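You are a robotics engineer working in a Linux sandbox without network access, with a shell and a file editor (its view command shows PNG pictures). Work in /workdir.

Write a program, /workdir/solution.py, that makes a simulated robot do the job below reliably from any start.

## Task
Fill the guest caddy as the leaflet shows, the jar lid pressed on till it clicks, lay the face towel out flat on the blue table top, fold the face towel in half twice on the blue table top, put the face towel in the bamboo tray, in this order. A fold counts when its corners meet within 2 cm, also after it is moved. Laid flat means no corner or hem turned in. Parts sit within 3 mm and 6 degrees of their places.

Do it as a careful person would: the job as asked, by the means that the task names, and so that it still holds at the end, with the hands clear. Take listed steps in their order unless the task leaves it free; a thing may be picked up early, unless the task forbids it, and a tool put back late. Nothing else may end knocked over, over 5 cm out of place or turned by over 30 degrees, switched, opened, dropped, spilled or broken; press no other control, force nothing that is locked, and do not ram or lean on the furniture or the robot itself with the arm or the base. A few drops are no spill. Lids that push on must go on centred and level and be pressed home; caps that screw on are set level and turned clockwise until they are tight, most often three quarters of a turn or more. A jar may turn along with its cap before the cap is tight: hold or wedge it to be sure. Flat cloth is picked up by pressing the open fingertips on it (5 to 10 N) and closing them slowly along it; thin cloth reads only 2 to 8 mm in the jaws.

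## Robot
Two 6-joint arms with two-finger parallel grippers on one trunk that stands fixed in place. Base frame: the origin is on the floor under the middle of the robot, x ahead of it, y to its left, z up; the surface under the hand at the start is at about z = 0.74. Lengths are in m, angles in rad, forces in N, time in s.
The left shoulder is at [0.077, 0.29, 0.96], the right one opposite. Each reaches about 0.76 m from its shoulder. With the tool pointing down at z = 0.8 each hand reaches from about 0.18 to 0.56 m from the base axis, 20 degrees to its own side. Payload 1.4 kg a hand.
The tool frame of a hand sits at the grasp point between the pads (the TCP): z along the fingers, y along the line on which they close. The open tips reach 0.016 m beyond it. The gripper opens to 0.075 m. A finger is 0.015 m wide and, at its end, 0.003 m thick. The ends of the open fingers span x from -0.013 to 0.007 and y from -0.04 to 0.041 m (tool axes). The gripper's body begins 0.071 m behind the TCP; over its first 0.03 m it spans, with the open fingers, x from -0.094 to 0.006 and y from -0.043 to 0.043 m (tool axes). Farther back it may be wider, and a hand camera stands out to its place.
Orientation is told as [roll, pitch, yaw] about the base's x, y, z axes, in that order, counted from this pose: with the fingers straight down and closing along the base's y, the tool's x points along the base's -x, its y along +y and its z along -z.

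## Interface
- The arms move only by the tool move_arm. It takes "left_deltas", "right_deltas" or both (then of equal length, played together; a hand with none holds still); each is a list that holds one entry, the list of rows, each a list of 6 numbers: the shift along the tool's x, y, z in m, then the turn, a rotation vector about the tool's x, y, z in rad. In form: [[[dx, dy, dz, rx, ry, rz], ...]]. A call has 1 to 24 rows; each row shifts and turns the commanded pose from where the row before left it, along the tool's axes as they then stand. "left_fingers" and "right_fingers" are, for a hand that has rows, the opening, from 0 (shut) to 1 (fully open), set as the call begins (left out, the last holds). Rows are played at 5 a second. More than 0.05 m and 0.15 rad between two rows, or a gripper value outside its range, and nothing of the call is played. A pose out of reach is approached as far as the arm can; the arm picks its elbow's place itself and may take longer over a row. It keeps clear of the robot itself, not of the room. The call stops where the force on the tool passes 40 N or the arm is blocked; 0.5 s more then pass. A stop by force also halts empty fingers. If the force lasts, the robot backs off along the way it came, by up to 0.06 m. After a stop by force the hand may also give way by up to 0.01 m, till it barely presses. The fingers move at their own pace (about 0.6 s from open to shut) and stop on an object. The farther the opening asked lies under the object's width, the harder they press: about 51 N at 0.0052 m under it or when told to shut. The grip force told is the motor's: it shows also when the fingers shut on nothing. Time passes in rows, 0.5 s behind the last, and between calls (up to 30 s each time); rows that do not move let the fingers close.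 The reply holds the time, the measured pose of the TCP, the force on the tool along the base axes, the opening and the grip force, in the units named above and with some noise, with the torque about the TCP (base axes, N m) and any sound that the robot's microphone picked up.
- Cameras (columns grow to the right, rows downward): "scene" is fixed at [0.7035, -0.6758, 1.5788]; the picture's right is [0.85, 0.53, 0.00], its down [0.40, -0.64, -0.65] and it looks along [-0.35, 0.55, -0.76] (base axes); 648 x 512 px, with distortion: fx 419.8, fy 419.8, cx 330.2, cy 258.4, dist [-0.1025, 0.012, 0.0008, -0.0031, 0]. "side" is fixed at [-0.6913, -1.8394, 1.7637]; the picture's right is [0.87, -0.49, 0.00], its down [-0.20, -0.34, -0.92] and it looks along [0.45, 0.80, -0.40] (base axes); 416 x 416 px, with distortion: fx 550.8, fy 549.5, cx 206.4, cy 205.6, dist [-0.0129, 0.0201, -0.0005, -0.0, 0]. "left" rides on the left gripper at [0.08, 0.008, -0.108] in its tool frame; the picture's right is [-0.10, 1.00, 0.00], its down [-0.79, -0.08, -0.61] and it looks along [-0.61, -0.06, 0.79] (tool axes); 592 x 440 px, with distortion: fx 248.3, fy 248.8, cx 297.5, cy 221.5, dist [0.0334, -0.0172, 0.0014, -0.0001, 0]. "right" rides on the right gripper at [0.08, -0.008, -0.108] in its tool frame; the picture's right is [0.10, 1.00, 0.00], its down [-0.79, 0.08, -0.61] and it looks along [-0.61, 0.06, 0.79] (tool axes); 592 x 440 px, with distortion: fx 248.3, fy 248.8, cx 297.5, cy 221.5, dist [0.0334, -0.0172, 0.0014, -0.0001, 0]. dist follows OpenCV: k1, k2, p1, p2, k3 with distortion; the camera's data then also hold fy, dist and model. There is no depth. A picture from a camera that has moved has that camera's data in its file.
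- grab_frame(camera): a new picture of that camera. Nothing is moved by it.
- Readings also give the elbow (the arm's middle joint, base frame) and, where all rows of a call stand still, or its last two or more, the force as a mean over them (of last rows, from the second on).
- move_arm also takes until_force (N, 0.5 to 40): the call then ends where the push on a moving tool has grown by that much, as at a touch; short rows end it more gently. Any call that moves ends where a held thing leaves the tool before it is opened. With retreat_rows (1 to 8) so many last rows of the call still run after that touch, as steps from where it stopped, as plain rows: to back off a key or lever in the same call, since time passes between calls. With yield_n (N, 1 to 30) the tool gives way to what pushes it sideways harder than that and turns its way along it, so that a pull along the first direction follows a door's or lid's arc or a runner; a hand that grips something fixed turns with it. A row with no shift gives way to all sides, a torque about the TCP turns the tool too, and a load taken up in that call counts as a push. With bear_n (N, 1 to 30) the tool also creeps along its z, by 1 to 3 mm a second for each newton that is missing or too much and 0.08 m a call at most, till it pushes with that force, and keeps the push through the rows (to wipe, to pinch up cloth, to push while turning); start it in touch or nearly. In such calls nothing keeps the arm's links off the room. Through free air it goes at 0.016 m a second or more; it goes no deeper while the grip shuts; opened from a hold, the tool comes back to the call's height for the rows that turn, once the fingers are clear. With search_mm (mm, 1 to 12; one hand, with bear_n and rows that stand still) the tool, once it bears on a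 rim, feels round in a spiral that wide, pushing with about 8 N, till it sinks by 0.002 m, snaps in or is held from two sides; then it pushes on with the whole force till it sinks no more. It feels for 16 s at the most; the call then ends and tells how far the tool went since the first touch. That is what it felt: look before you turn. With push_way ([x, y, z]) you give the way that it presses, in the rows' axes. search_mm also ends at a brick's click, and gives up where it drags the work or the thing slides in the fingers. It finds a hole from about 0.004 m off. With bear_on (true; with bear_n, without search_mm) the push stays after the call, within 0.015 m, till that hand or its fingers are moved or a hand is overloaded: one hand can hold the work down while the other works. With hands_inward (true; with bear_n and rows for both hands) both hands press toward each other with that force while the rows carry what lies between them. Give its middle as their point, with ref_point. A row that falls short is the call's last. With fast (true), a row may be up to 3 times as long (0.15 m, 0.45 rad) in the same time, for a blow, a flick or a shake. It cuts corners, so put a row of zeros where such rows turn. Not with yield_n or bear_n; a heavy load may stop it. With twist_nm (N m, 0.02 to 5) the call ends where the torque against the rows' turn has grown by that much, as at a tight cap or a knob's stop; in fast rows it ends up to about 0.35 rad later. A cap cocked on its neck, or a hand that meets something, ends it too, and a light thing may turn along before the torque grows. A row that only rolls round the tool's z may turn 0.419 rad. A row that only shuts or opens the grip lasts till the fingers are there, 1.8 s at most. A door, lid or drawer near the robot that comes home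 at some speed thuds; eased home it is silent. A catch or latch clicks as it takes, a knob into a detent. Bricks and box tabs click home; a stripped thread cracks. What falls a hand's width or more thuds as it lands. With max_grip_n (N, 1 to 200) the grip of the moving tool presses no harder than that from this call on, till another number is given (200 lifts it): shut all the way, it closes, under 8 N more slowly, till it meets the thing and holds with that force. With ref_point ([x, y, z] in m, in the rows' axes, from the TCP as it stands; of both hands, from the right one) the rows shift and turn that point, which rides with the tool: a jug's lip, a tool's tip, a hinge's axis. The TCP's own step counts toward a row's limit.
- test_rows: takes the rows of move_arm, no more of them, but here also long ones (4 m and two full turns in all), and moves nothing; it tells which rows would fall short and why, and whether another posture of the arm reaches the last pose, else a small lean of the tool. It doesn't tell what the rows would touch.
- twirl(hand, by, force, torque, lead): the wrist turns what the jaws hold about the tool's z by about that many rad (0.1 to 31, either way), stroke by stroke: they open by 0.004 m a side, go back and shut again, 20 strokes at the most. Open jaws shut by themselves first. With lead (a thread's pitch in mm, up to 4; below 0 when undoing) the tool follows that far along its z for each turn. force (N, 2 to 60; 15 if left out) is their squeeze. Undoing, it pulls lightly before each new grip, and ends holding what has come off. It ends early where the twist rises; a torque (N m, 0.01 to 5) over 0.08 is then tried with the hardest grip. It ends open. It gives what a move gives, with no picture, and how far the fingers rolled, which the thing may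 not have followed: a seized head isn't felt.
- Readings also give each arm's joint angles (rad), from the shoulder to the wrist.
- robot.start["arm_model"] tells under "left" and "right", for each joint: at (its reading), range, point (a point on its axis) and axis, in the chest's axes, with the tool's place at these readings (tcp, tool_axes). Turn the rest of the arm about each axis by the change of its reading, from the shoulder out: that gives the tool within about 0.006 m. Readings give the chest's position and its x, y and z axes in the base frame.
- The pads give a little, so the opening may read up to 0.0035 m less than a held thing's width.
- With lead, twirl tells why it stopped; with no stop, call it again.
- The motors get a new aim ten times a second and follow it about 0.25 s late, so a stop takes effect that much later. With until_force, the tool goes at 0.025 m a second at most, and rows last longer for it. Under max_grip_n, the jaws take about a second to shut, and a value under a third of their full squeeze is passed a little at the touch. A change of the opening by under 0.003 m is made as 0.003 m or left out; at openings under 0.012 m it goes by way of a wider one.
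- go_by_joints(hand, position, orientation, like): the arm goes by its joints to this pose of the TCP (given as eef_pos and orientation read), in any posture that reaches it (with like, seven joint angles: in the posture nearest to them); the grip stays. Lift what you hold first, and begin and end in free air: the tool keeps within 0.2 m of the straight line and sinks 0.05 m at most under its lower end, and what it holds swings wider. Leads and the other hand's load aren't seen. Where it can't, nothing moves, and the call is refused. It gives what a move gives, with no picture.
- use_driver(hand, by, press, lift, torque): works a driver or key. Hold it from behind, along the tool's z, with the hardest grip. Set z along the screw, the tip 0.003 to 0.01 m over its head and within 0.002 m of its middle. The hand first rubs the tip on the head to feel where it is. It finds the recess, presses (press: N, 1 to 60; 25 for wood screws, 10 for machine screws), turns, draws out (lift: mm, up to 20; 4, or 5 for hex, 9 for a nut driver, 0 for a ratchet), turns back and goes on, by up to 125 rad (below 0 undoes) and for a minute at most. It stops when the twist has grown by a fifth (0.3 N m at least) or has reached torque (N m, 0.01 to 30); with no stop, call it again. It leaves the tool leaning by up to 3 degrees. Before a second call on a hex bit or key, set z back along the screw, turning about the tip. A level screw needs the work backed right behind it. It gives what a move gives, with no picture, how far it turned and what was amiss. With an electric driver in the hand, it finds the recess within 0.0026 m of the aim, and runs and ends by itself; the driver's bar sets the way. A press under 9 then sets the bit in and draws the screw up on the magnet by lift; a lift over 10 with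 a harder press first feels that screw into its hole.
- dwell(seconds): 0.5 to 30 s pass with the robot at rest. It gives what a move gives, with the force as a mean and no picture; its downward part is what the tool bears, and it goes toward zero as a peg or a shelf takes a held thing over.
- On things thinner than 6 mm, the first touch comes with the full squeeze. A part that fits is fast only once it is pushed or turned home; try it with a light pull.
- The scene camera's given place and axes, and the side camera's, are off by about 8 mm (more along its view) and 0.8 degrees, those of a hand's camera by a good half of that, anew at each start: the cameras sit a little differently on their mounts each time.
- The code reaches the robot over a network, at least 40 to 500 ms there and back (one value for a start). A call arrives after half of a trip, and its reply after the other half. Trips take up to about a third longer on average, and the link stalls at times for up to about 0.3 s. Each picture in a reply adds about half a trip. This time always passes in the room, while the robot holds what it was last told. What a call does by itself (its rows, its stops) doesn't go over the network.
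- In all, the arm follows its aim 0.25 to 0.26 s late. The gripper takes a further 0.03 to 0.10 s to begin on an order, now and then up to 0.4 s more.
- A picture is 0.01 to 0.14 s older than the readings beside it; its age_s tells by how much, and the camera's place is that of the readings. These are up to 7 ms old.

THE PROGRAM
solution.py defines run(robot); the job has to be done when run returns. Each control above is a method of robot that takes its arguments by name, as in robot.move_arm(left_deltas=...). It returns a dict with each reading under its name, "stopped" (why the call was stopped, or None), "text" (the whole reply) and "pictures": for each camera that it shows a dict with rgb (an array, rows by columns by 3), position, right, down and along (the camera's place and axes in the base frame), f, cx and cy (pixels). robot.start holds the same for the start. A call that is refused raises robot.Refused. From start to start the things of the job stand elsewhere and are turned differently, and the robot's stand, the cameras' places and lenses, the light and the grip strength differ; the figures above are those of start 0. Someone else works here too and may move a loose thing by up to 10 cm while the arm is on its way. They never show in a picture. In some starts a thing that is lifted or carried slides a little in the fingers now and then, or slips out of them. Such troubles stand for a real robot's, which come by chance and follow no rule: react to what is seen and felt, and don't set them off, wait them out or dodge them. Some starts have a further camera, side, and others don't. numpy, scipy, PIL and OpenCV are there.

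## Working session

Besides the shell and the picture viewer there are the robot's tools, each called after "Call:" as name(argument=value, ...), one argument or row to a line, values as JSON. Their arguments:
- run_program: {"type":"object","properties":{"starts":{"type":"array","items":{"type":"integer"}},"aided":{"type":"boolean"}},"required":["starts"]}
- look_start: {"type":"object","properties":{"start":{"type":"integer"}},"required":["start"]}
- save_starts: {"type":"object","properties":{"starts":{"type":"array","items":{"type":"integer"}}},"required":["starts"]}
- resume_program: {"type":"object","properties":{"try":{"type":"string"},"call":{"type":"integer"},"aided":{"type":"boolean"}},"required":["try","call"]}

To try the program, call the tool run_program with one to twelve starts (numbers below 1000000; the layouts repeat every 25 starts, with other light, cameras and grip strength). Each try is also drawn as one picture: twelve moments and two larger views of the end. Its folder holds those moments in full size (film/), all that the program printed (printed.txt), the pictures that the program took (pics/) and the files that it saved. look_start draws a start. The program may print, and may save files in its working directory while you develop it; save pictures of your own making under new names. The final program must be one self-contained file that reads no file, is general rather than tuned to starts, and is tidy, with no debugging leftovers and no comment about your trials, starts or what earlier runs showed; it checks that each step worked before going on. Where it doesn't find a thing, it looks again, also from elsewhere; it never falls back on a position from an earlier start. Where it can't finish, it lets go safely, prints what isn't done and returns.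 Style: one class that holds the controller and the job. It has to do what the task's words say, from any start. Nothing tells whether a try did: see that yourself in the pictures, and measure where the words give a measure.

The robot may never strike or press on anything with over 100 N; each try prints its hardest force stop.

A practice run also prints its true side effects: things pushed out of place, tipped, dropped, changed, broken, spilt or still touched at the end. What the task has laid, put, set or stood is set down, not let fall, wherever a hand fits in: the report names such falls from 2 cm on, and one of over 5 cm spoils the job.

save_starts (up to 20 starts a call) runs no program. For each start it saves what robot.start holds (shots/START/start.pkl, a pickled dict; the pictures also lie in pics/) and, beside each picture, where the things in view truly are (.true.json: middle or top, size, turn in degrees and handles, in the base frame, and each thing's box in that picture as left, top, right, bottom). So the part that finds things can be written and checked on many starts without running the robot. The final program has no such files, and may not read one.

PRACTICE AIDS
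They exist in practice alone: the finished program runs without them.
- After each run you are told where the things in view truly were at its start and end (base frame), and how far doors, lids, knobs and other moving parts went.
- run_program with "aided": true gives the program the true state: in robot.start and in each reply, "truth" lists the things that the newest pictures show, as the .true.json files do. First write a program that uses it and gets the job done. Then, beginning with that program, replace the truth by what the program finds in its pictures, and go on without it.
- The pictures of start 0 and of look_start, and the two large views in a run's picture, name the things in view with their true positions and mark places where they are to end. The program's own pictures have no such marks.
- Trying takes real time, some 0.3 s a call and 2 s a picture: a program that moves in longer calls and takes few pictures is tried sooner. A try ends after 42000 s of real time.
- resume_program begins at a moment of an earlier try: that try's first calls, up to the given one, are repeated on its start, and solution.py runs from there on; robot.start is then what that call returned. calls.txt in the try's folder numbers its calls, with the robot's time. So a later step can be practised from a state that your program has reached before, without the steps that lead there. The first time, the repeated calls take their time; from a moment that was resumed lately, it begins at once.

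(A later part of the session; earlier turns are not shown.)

View /workdir/view/a.png

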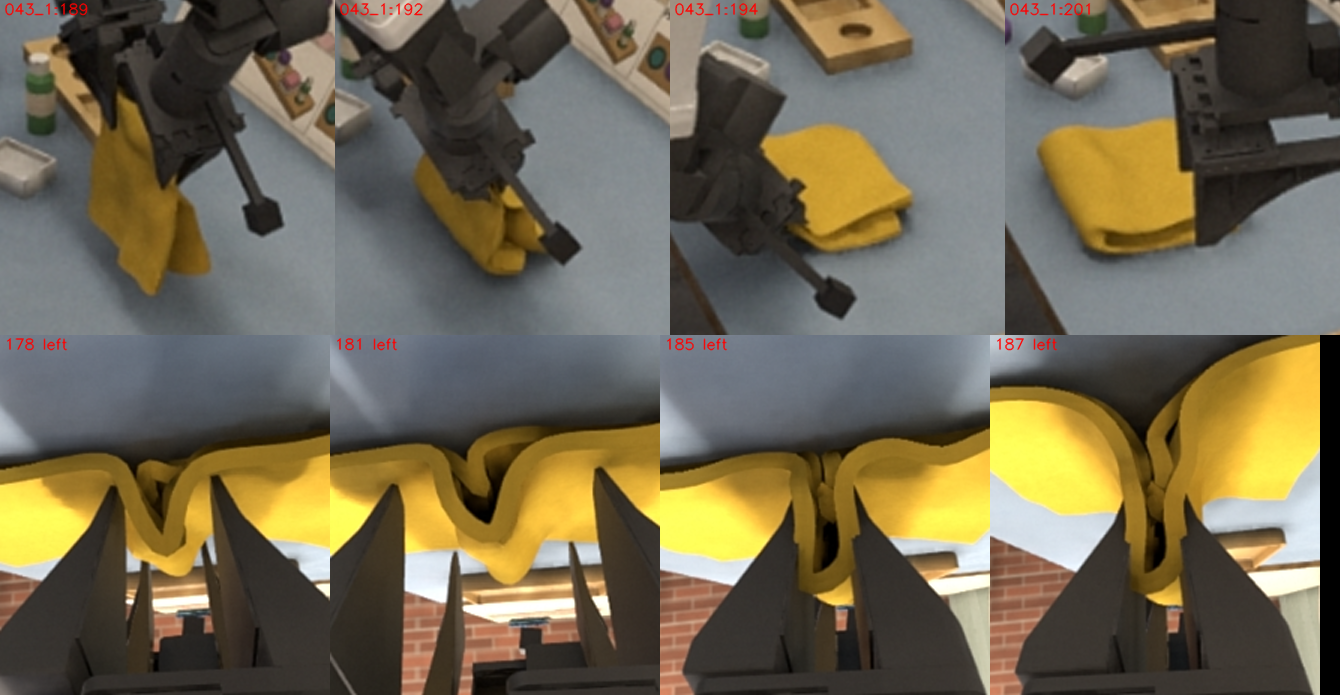

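```bash
cd /workdir && ls runs/034_start1; for r in 030 031 032 033 034 035 036; do echo "== $r"; grep -h "^ARGS" runs/${r}_start1/*.py 2>/dev/null | cut -c1-330; grep -hE "HELD|stage low|down low" runs/${r}_start1/log.txt | cut -c1-110 | head -12; done
```

```text
calls.txt
film
film.png
log.pkl
log.txt
pics
printed.txt
solution.py
states.pkl
== 030
ARGS=[('right','R',dict(stages=[(.042,.4),(.024,.4),(0,.5)])),('left','L',dict(stages=[(.036,.25),(.022,.35),(0,.5)],push=0.0))]
[164 271] down low tip [-12, 2] jaws 41 F [2.0, 0.0, 7.0]
[166 273] stage low tip [-8, 2] jaws 42 F [2.0, -6.0, 8.0]
[168 275] stage low tip [5, 2] jaws 24 F [0.0, -2.0, 6.0]
[170 277] stage low tip [19, 8] jaws 4 F [-5.0, 3.0, 8.0]
[189 300] down low tip [-11, 1] jaws 36 F [-0.0, 0.0, 5.0]
[191 302] stage low tip [-8, 2] jaws 36 F [-5.0, 8.0, 5.0]
[193 304] stage low tip [9, 2] jaws 22 F [5.0, -1.0, 7.0]
[198 307] stage low tip [19, 11] jaws 4 F [4.0, -2.0, 7.0]
== 031
ARGS=[dict(stages=[(.036,.3),(.024,.35),(0,.4)],looks=False),dict(stages=[(.042,.55),(.03,.55),(0,.6)])]
[166 273] down low tip [-12, 4] jaws 36 F [3.0, 2.0, 7.0]
[167 274] stage low tip [-8, 3] jaws 36 F [-3.0, 1.0, 8.0]
[168 276] stage low tip [-1, 3] jaws 24 F [-3.0, -2.0, 6.0]
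[169 277] stage low tip [12, 8] jaws 4 F [0.0, -1.0, 8.0]
[193 302] down low tip [-12, 3] jaws 43 F [1.0, -1.0, 6.0]
[195 303] stage low tip [-8, 3] jaws 43 F [-0.0, -6.0, 7.0]
[197 305] stage low tip [0, 3] jaws 30 F [-4.0, -2.0, 7.0]
[199 307] stage low tip [17, 10] jaws 6 F [-3.0, 2.0, 6.0]
== 032
ARGS=[('right','R',dict(stages=[(.044,.25,-.008),(0,.25,.02,.008)])),('right','R',dict(stages=[(.054,.2,-.008),(0,.2,.03,.008)])),('left','L',dict(stages=[(.044,.25,-.008),(0,.25,.02,.008)],grip=20)),('left','L',dict(stages=[(.044,.25,-.008),(.026,.4,0),(0,.6,.008,.004)]))]
[166 272] down low tip [-7, 1] jaws 43.3 F [-2.0, -1.0, 7.0]
[167 274] stage low tip [16, 7] jaws 4.3 F [-3.0, -1.0, 7.0]
[183 293] down low tip [-7, 2] jaws 53.8 F [-2.0, 0.0, 8.0]
[184 294] stage low tip [26, 5] jaws 6.2 F [-0.0, -2.0, 6.0]
[205 321] down low tip [-7, 1] jaws 44.1 F [-2.0, 1.0, 8.0]
[206 323] stage low tip [4, 2] jaws 23.8 F [-7.0, 6.0, 5.0]
== 033
ARGS=[('left','L',dict(stages=[(.044,.25,-.008),(0,.25,.02,.008)],across=.045)),('left','L',dict(stages=[(.05,.22,-.008),(0,.22,.026,.008)],across=.045)),('left','L',dict(stages=[(.046,.25,-.008),(.016,.15,.015,.007),(.016,.6,.012,0),(0,.6,.018,.005)],across=.045)),('right','L',dict(stages=[(.05,.22,-.008),(0,.22,.026,.008)],acr
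[170 279] down low tip [-6, 1] jaws 43.7 F [-2.0, 1.0, 7.0]
[171 281] stage low tip [21, 12] jaws 3.9 F [-6.0, 4.0, 7.0]
[179 288] HELD 3.9 corners along fingers [12, 7] up [10, 4]
[193 302] down low tip [-8, 1] jaws 49.9 F [-2.0, 1.0, 7.0]
[194 304] stage low tip [19, 10] jaws 4.7 F [-3.0, 4.0, 10.0]
[202 311] HELD 3.9 corners along fingers [19, 11] up [16, 8]
[217 326] down low tip [-6, 1] jaws 46.0 F [-3.0, 2.0, 8.0]
[218 328] stage low tip [10, 5] jaws 14.8 F [-7.0, 5.0, 4.0]
[219 330] stage low tip [11, 1] jaws 16.4 F [4.0, -0.0, 6.0]
[220 332] stage low tip [20, 9] jaws 3.9 F [-0.0, 1.0, 8.0]
[228 339] HELD 3.5 corners along fingers [27, 7] up [19, -1]
[241 361] down low tip [-14, 3] jaws 51.5 F [-0.0, -1.0, 6.0]
== 034
ARGS=[dict(stages=[(.047,.23,-.006),(0,.23,.024,.008)],pitch=.3,press=7,across=.055,short=.018,low=.02,roll=.6),dict(stages=[(.052,.45,-.008),(0,.45,.026,.018)],press=7)]
[166 272] down low tip [-7, 2] jaws 46.4 F [-2.0, -2.0, 8.0]
[167 274] stage low tip [19, 9] jaws 4.3 F [5.0, 6.0, 5.0]
[191 298] down low tip [-7, 2] jaws 51.5 F [-2.0, -1.0, 9.0]
[192 300] stage low tip [18, 11] jaws 6.2 F [-2.0, -2.0, 3.0]
== 035
ARGS=[dict(stages=[(.036,.25,-.007),(0,.25,.012,.007),(0,.4,.014,.022,.005),(.016,.4,.016,.006,.005),(0,.4,.021,.008,.002)],pitch=.3,press=6,across=.065,short=.018,low=.02,roll=.6,looks=True)]
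[166 272] down low tip [-8, 2] jaws 35.5 F [-1.0, -1.0, 9.0]
[168 274] stage low tip [10, 10] jaws 4.7 F [3.0, 3.0, 7.0]
[170 276] stage low tip [11, 22] jaws 3.9 F [-7.0, -9.0, 1.0]
[172 278] stage low tip [13, 5] jaws 16.0 F [-0.0, 2.0, 1.0]
[174 279] stage low tip [24, 11] jaws 3.9 F [-3.0, -3.0, 2.0]
== 036
ARGS=[dict(stages=[(.058,.19,-.006),(.034,.3,.004),(0,.3,.018,.006)],pitch=.3,press=6,across=.055,short=.036,low=.018,roll=.6,looks=True,rel_open=.03,out=((.02,.008),(.05,.016),(.06,.05)))]
[166 272] down low tip [-6, 2] jaws 57.3 F [6.0, 4.0, 9.0]
[168 275] stage low tip [3, 3] jaws 31.6 F [-2.0, -3.0, 5.0]
[170 278] stage low tip [19, 8] jaws 4.3 F [-2.0, -2.0, 6.0]
```

```bash
cd /workdir && cat >> dev/xr.py <<'EOF'
def zig(J, q, grips, opening=0.048, roll=0.25, press=7.0, L=0.285, drag=0.04, over=0.165, radius=0.135, low=0.02, put_roll=0.5, F=None, hang_pitch=None, short=0.0, rel_open=0.024):
    """near end of a strip along x; grips: hand -> (offset to the left of the end's middle, pitch)"""
    if norm(q[0] - q[1]) > norm(q[1] - q[2]): q = np.roll(q, -1 if (q[0] - q[1])[0] > 0 else 1, 0)
    if q[0][1] < q[1][1]: q = np.roll(q, 2, 0)
    way = unit(q[3] - q[0]); left = turned_left(way); t = tw(J)[:, :2]; held = np.argsort(t @ way)[:2]; free = np.argsort(t @ way)[2:]
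    mid = (q[0] + q[1]) / 2; mid = mid + ((t[held] - mid) @ way).min() * way
    yaw = {h: heading(way) - SIDE[h] * np.pi / 2 for h in grips}; sg = {h: np.sign(way @ yawed(yaw[h])[:2, 1]) for h in grips}
    def P(h, o, far, z): return low_pose(mid + grips[h][0] * left + far * way, TABLE + z, yaw[h], grips[h][1], sg[h] * roll, max(o, 0.004))
    J.park(*[h for h in HANDS if h not in grips])
    J.travel({h: P(h, opening, -0.007, 0.05) for h in grips}, opening)
    J.move({h: [P(h, opening, -0.007, 0.015)] for h in grips}, step=0.02)
    for h in grips: J.settle(h, P(h, opening, -0.007, 0.015))
    J.move({h: [P(h, opening, -0.007, 0.0)] for h in grips}, step=0.008, press=press, rest=1)
    aims = {}
    for h in grips:
        qq = reach(J.true_arm(h), *P(h, 0.0, opening / 2, 0.008))[0]; aim = qq + J.give(h, qq, -press * UP)
        aims[h] = [J.aims[h] + s * (aim - J.aims[h]) for s in (0.2, 0.4, 0.6, 0.8, 1.0)]
    J.play(aims, dict.fromkeys(grips, 0.0), max_grip_n=50.0); snap(J, 'pinched')
    for h in grips: J.look(h)
    F = mid if F is None else np.array(F)
    def line(base, pts): return {h: [at(base + grips[h][0] * left + f * way, TABLE + z) for f, z in pts] for h in grips}
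    def att(r, p=None): return {h: Record(yaw=yaw[h], pitch=grips[h][1] if p is None else p, roll=sg[h] * r) for h in grips}
    J.carry(line(mid, [(0.03, 0.06), (0.1, 0.2), (0.13, L + 0.03)]), att(roll), att(0.0), 0.02, rest=2); snap(J, 'hang')
    J.carry(line(F, [(-drag, L + 0.03)]), att(0.0), att(0.0), 0.02, rest=3)
    J.carry(line(F, [(-drag, L - 0.005), (0.025, L - 0.04), (over, L - over + 0.005)]), att(0.0), att(-0.1), 0.012); snap(J, 'top')
    t = tw(J)[:, :2]; shift = ((t[free].mean(0) - F) @ way) * way; F = F + shift; log('shift', im(shift))
    pts = [(0.143 - radius * np.cos(a), 0.012 + radius * 0.9 * np.sin(a)) for a in np.linspace(1.45, 0.3, 8)]
    J.carry(line(F, pts[:4]), att(-0.1), att(put_roll / 2), 0.012); snap(J, 'over')
    J.carry(line(F, pts[4:]), att(put_roll / 2), att(put_roll), 0.012); snap(J, 'landing')
    for h in grips: J.look(h)
    t = tw(J)[:, :2]; d = t[free].mean(0) - t[held].mean(0) + short * way; log('correct', im(d @ way), im(d @ left))
    tips = {h: at(J.tip(h)[:2] + d, TABLE + low) for h in grips}
    J.carry({h: [tips[h]] for h in grips}, att(put_roll), att(put_roll), 0.008); snap(J, 'laid'); layers(J, 'held', -way)
    J.grip(dict.fromkeys(grips, rel_open), rows=2)
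    J.carry({h: [tips[h] + at(-0.016 * way, 0.006), tips[h] + at(-0.035 * way, 0.05)] for h in grips}, att(put_roll), att(put_roll), 0.01); snap(J, 'free')
EOF
python dev/rs.py 039_start1 166 x12.py "ARGS=dict(f='zig',fold=dict(grips=dict(right=(0.005,0.0)),F=(0.33,-0.125)))"
```

```text
(no output)
```

Call:
resume_program(
  try="039_start1",
  call=166,
  aided=true,
)

```text
start 1: the program ran to its end; ended at 328 s after 35 calls; force stops 0; side effects: none; picture: runs/044_start1/film.png
truly, at the start (base frame, m): tooth mug middle [0.414, 0.314, 0.782], turned -97.0 degrees; balm jar middle [0.301, 0.327, 0.767], turned -106.0 degrees; soap dish middle [0.385, 0.088, 0.753], turned -152.0 degrees; lotion bottle middle [0.445, 0.168, 0.784], turned -90.0 degrees; guest soap middle [0.39, 0.394, 0.751], turned -112.0 degrees; jar lid middle [0.341, 0.194, 0.747], turned -49.0 degrees; face towel middle [0.511, -0.2, 0.762], its own corners [[0.58, -0.107, 0.743], [0.553, -0.245, 0.743], [0.546, -0.296, 0.744], [0.394, -0.121, 0.749]], 31% lying open; blue table top top [0.63, -0.12, 0.74], turned -90.0 degrees; bamboo tray top [0.455, -0.47, 0.745], turned -90.0 degrees; guest caddy middle [0.53, 0.19, 0.751], turned -90.0 degrees; bamboo tray middle [0.455, -0.47, 0.751], turned -90.0 degrees
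truly, at the end (base frame, m): tooth mug middle [0.414, 0.314, 0.782], turned -97.0 degrees; balm jar middle [0.301, 0.327, 0.767], turned -106.0 degrees; soap dish middle [0.385, 0.088, 0.753], turned -152.0 degrees; lotion bottle middle [0.445, 0.168, 0.784], turned -90.0 degrees; guest soap middle [0.39, 0.394, 0.751], turned -112.0 degrees; jar lid middle [0.341, 0.194, 0.747], turned -49.0 degrees; face towel middle [0.352, -0.121, 0.754], its own corners [[0.282, -0.051, 0.762], [0.299, -0.046, 0.749], [0.277, -0.063, 0.743], [0.278, -0.06, 0.754]], 26% lying open; blue table top top [0.63, -0.12, 0.74], turned -90.0 degrees; bamboo tray top [0.455, -0.47, 0.745], turned -90.0 degrees; bamboo tray middle [0.455, -0.47, 0.751], turned -90.0 degrees; guest caddy middle [0.53, 0.19, 0.751], turned -90.0 degrees
```

```bash
cd /workdir; dev/lg.sh 044 'half|pinched|hang|top|over|shift|landing|correct|laid|LAYERS|TROUBLE|STOP|Error|Trouble' 200; dev/see.sh 044_1 4 335 6 0.7 0.02 "[120,40,470,300]"
```

```text
== 1
[167 0] half [[282,-54,749],[574,-53,743],[577,-66,743],[284,-59,743]] open 0.51 near [5,13,13,5] wide 295 [74.9,74.9] []
[177 294] pinched [[280,-60,753],[569,-52,743],[573,-65,743],[281,-65,747]] open 0.49 near [5,14,14,5] wide 293 [74.9,6.6] [[298,-119,749]]
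[180 299] hang [[389,-65,1063],[405,-37,783],[406,-51,765],[388,-68,1052]] open 0.09 near [3,14,14,3] wide 35 [74.9,3.9] []
[184 309] top [[503,-54,870],[298,-49,754],[276,-66,743],[498,-60,860]] open 0.38 near [8,28,28,8] wide 227 [74.9,3.9] []
[185 309] shift [-44,0]
[187 313] over [[334,-57,849],[298,-49,753],[275,-66,743],[332,-62,841]] open 0.27 near [5,29,29,5] wide 60 [74.9,3.9] []
[189 316] landing [[282,-56,778],[297,-48,750],[275,-65,743],[282,-63,775]] open 0.26 near [7,17,7,7] wide 28 [74.9,3.9] [[296,-120,786]]
[191 316] correct 4 3
[193 318] laid [[280,-57,760],[299,-47,750],[278,-64,743],[279,-64,755]] open 0.26 near [7,21,1,1] wide 27 [74.9,3.9] [[298,-118,762]]
[194 318] held LAYERS along [4,-15,6,5] across [-1,-11,6,6] z [20,10,3,15] wide 27
[198 322] QUARTER LAYERS along [-2,15,-7,-6] across [4,9,-8,-5] z [22,9,3,14] wide 28
```

View /workdir/view/a.png

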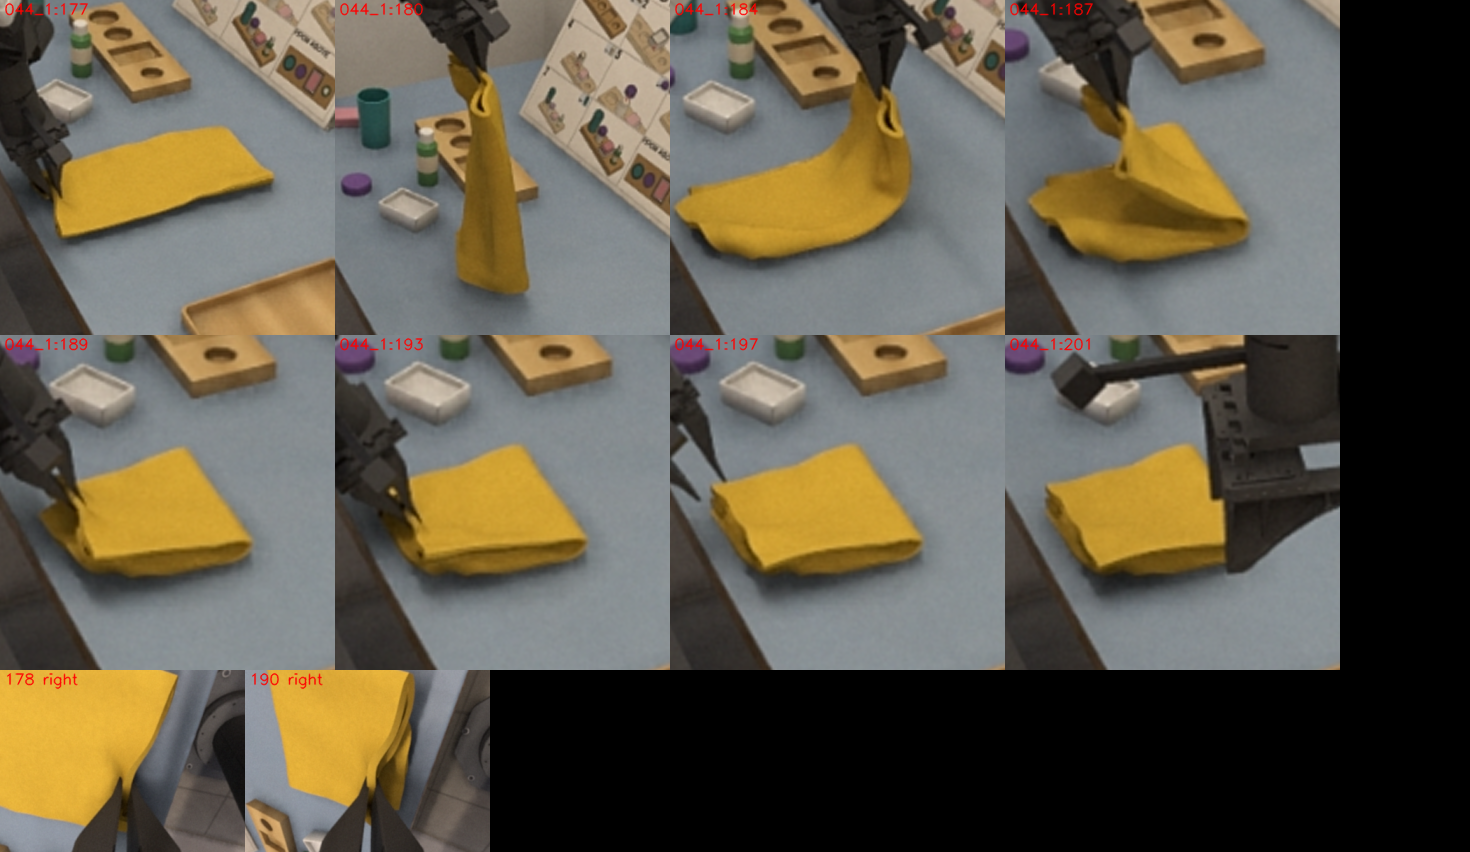

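```bash
cd /workdir; sed -n 1,125p src/30_vision.py; grep -n -A4 "^def foldA" runs/024_start1/solution.py | cut -c1-260; grep -E "foldA\(|ARGS" runs/024_start1/solution.py | cut -c1-200; sed -n 1,14p dev/t_flip.py | cut -c1-260
```

```text
# ---------------------------------------------------------------------------- pictures

def make_view(picture):
    """A picture with its lens and its camera's place; axes holds right, down and along as rows."""
    axes = np.array([picture["right"], picture["down"], picture["along"]], float)
    matrix = np.array([[picture["f"], 0.0, picture["cx"]],
                       [0.0, picture.get("fy", picture["f"]), picture["cy"]], [0.0, 0.0, 1.0]])
    return Record(rgb=np.asarray(picture["rgb"], np.float32), matrix=matrix,
                  dist=np.array(picture.get("dist", np.zeros(5)), float),
                  place=np.array(picture["position"], float), axes=rot(rotvec(axes)), masks={})


def project(view, points):
    local = (points - view.place) @ view.axes.T
    depth = np.maximum(local[..., 2], 1e-3)
    x, y = local[..., 0] / depth, local[..., 1] / depth
    k1, k2, p1, p2, k3 = view.dist
    r2 = np.minimum(x * x + y * y, 2.6)
    radial = 1 + r2 * (k1 + r2 * (k2 + r2 * k3))
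    xy = np.stack([x * radial + 2 * p1 * x * y + p2 * (r2 + 2 * x * x),
                   y * radial + 2 * p2 * x * y + p1 * (r2 + 2 * y * y)], -1)
    return np.clip(xy, -8, 8) * np.diag(view.matrix)[:2] + view.matrix[:2, 2]


def on_plane(view, pixels, z):
    """Where the rays through the pixels meet the level z."""
    xy = cv2.undistortPoints(np.array(pixels, float).reshape(-1, 1, 2), view.matrix, view.dist)
    rays = np.column_stack([xy[:, 0], np.ones(len(xy))]) @ view.axes
    return view.place + rays * ((z - view.place[2]) / np.minimum(rays[:, 2:], -1e-3))


def sample(image, pixels, outside=0.0):
    """The image at the given places, an array of shape (n, 2) or (n, m, 2)."""
    pixels = np.asarray(pixels, np.float32)
    grid = pixels.reshape(len(pixels), -1, 2)
    values = cv2.remap(image, grid[..., 0], grid[..., 1], cv2.INTER_LINEAR,
                       borderMode=cv2.BORDER_CONSTANT, borderValue=(outside,) * 3)
    return values.reshape(pixels.shape[:-1] + image.shape[2:])


def in_picture(view, pixels, border=3):
    size = np.array(view.rgb.shape[1::-1])
    return ((pixels >= border) & (pixels < size - border)).all(-1)


def glare(view):
    """The share of the picture's upper half that is overexposed."""
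    return (view.rgb[:len(view.rgb) // 2, :, 1] > 250).mean()


def table_colour(view):
    """The colour of the table top in this picture, or None where too little of it shows."""
    grid = np.mgrid[0.3:0.6:0.006, -0.45:0.5:0.006].reshape(2, -1).T
    pixels = project(view, np.column_stack([grid, np.full(len(grid), TABLE)]))
    pixels = pixels[in_picture(view, pixels)]
    if len(pixels) < 300:
        return None
    colours = sample(cv2.blur(view.rgb, (3, 3)), pixels) + 4
    chroma = np.log(colours[:, [0, 2]] / colours[:, [1]])
    bluish = (chroma[:, 1] - chroma[:, 0] > -0.08) & (chroma[:, 0] > -0.35) \
        & (chroma[:, 0] < 0.12) & (chroma[:, 1] < 0.25) & (colours[:, 1] > 75)
    if bluish.sum() < max(250, 0.3 * len(pixels)):
        return None
    middle = np.median(chroma[bluish], 0)
    return np.median(colours[bluish & (norm(chroma - middle) < 0.06)], 0)


def balance(view, table):
    """Gives the view its colours as counted from the table's, and marks what is dark grey."""
    logs = np.log((cv2.GaussianBlur(view.rgb, (0, 0), 0.9) + 4) / table.astype(np.float32))
    view.red, view.blue = logs[..., 0] - logs[..., 1], logs[..., 2] - logs[..., 1]
    view.light = logs[..., 1]
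    grey = (np.abs(view.red - 0.1) < 0.2) & (np.abs(view.blue + 0.12) < 0.22)
    dark = (grey & (view.light < -0.75)).astype(np.uint8)
    view.dark = cv2.morphologyEx(dark, cv2.MORPH_OPEN, np.ones((3, 3), np.uint8))


def colour_mask(view, colours):
    """How well each pixel agrees with one of the colours, from 0 to 1."""
    for colour in colours:
        if colour not in view.masks:
            red, blue, red_spread, blue_spread = COLOURS[colour]
            redder, bluer = view.red - red, view.blue - blue
            if colour in ("wood", "towel", "white"):
                # Channels at their limit make warm colours look greyer than they are.
                redder -= np.minimum(redder, 0.0) * (view.rgb[..., 0] > 248)
                bluer -= np.clip(bluer, 0.0, 0.22) * (view.rgb[..., 1] > 250)
            far = (redder / red_spread) ** 2 + (bluer / blue_spread) ** 2
            view.masks[colour] = ((1 - view.dark) / (1 + far ** 3)).astype(np.float32)
    return np.maximum.reduce([view.masks[colour] for colour in colours])


def draw_bodies(canvas, view, bodies, p, axes, corner=(0, 0)):
    for body in bodies:
        hull = cv2.convexHull((project(view, body @ axes.T + p) - corner).astype(np.float32))
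        cv2.fillConvexPoly(canvas, np.round(hull * 8).astype(np.int32), 1, shift=3)


def hidden_by(view, things, grow=3):
    """Mask of the hand and of the things, each given as (name, place, axes)."""
    canvas = view.own.copy()
    for name, p, axes in things:
        draw_bodies(canvas, view, SHAPES[name].bodies, p, axes)
    return cv2.dilate(canvas, np.ones((2 * grow + 1,) * 2, np.uint8))


def overlap(view, name, mask, hidden, p, axes):
    """How well the thing at this pose covers the mask (1 at best), and how much of it shows."""
    pixels = project(view, np.vstack(SHAPES[name].bodies) @ axes.T + p)
    low, high = np.floor(pixels.min(0)).astype(int) - 6, np.ceil(pixels.max(0)).astype(int) + 7
    first, last = np.maximum(low, 0), np.minimum(high, mask.shape[::-1])
    if (last - first < 8).any():
        return -1.0, 0.0
    canvas = np.zeros((last - first)[::-1], np.uint8)
    draw_bodies(canvas, view, SHAPES[name].bodies, p, axes, first)
    window = np.s_[first[1]:last[1], first[0]:last[0]]
    free = 1 - hidden[window]
    inside = (canvas & free).astype(bool)
    around = (cv2.dilate(canvas, np.ones((9, 9), np.uint8)) & free).astype(bool) & ~inside
    area = cv2.contourArea(cv2.convexHull(pixels.astype(np.float32)))
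    shown = inside.sum() / max(area, canvas.sum(), 1.0)
    if shown < 0.3 or around.sum() < 10:
        return -1.0, shown
ARGS=dict(bias=0.005);ARGS2=dict(roll=0.85,low=0.025)
    fold1(J, sq, **ARGS)
    fold2(J, **ARGS2)
from t_plan import *
def ta(yaw,pitch,roll): return yawed(yaw) @ rot([roll, 0.0, 0.0]) @ rot([0.0, -pitch, 0.0]) @ DOWN
def full_job(s):
    J,T=true_job(s)
    for n in SEATS: J.things[n]=J.seat(n)
    if 'tray' not in J.things: J.things['tray']=Record(p=J.things['caddy'].p+[-.075,-.66,0],axes=np.eye(3))
    return J
def ok(J,xy,z,yaw,pitch,roll,o=.04,hand='right',but=()):
    pose=tip_at(xy,z,ta(yaw,pitch,roll))
    if hand_points(*pose,o)[:len(HAND_BODY),2].min()<.748: return 'T'
    if not J.reaches(hand,pose,raised(pose,.04),opening=o): return 'r'
    if gaps(hand_points(*pose,o),J.solids(*but)).min()<.005: return 's'
    return '.'
if __name__=='__main__':
```

```bash
cd /workdir; ls; wc -l src/* dev/*.py; cat dev/build.sh
```

```text
__pycache__
dev
pics
runs
shots
solution.py
src
start0
view
    26 src/00_head.py
   125 src/10_geom.py
    78 src/20_shapes.py
   287 src/30_vision.py
   183 src/35_cloth.py
   123 src/37_body.py
   201 src/50_core.py
   109 src/55_move.py
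   114 src/57_plan.py
    75 src/60_find.py
   132 src/65_parts.py
   288 src/70_towel.py
    38 dev/base.py
    19 dev/cam.py
    34 dev/colstat.py
    33 dev/e1.py
    38 dev/e2.py
    47 dev/e3.py
     8 dev/ed.py
    25 dev/errm.py
    39 dev/harness.py
     9 dev/hp.py
     3 dev/ld.py
    77 dev/lib.py
    18 dev/montage.py
    10 dev/pics.py
    14 dev/rs.py
    24 dev/sim.py
    48 dev/spy.py
     3 dev/stack.py
     9 dev/t_a.py
    28 dev/t_arms.py
    10 dev/t_cl.py
    23 dev/t_cl2.py
    40 dev/t_err.py
    25 dev/t_filt.py
    40 dev/t_fing.py
    25 dev/t_flip.py
    16 dev/t_fric.py
    21 dev/t_kp.py
    37 dev/t_lay.py
    14 dev/t_leaf.py
    16 dev/t_pe.py
    16 dev/t_pin.py
    22 dev/t_plan.py
    15 dev/t_plan2.py
    13 dev/t_room.py
    13 dev/t_sc.py
    36 dev/t_self.py
    22 dev/t_self2.py
    13 dev/t_self3.py
    24 dev/t_top.py
    16 dev/t_tp.py
    18 dev/t_tr.py
    18 dev/t_tr2.py
    18 dev/t_tw.py
    20 dev/t_two.py
    87 dev/v0.py
    69 dev/x1.py
     6 dev/x10.py
     6 dev/x11.py
    12 dev/x12.py
    22 dev/x13.py
    29 dev/x14.py
    99 dev/x2.py
    43 dev/x3.py
    24 dev/x4.py
     8 dev/x5.py
     9 dev/x6.py
     9 dev/x7.py
     5 dev/x8.py
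    27 dev/x9.py
    30 dev/xc.py
   249 dev/xr.py
    55 dev/xt.py
    49 dev/xw.py
  3634 total
#!/bin/bash
# usage: build.sh [experiment files...]; with none: the clean solution
cd /workdir
if [ $# -eq 0 ]; then cat src/*.py > solution.py; else cat src/*.py dev/harness.py "$@" > solution.py; fi
python -m py_compile solution.py && wc -l solution.py
```

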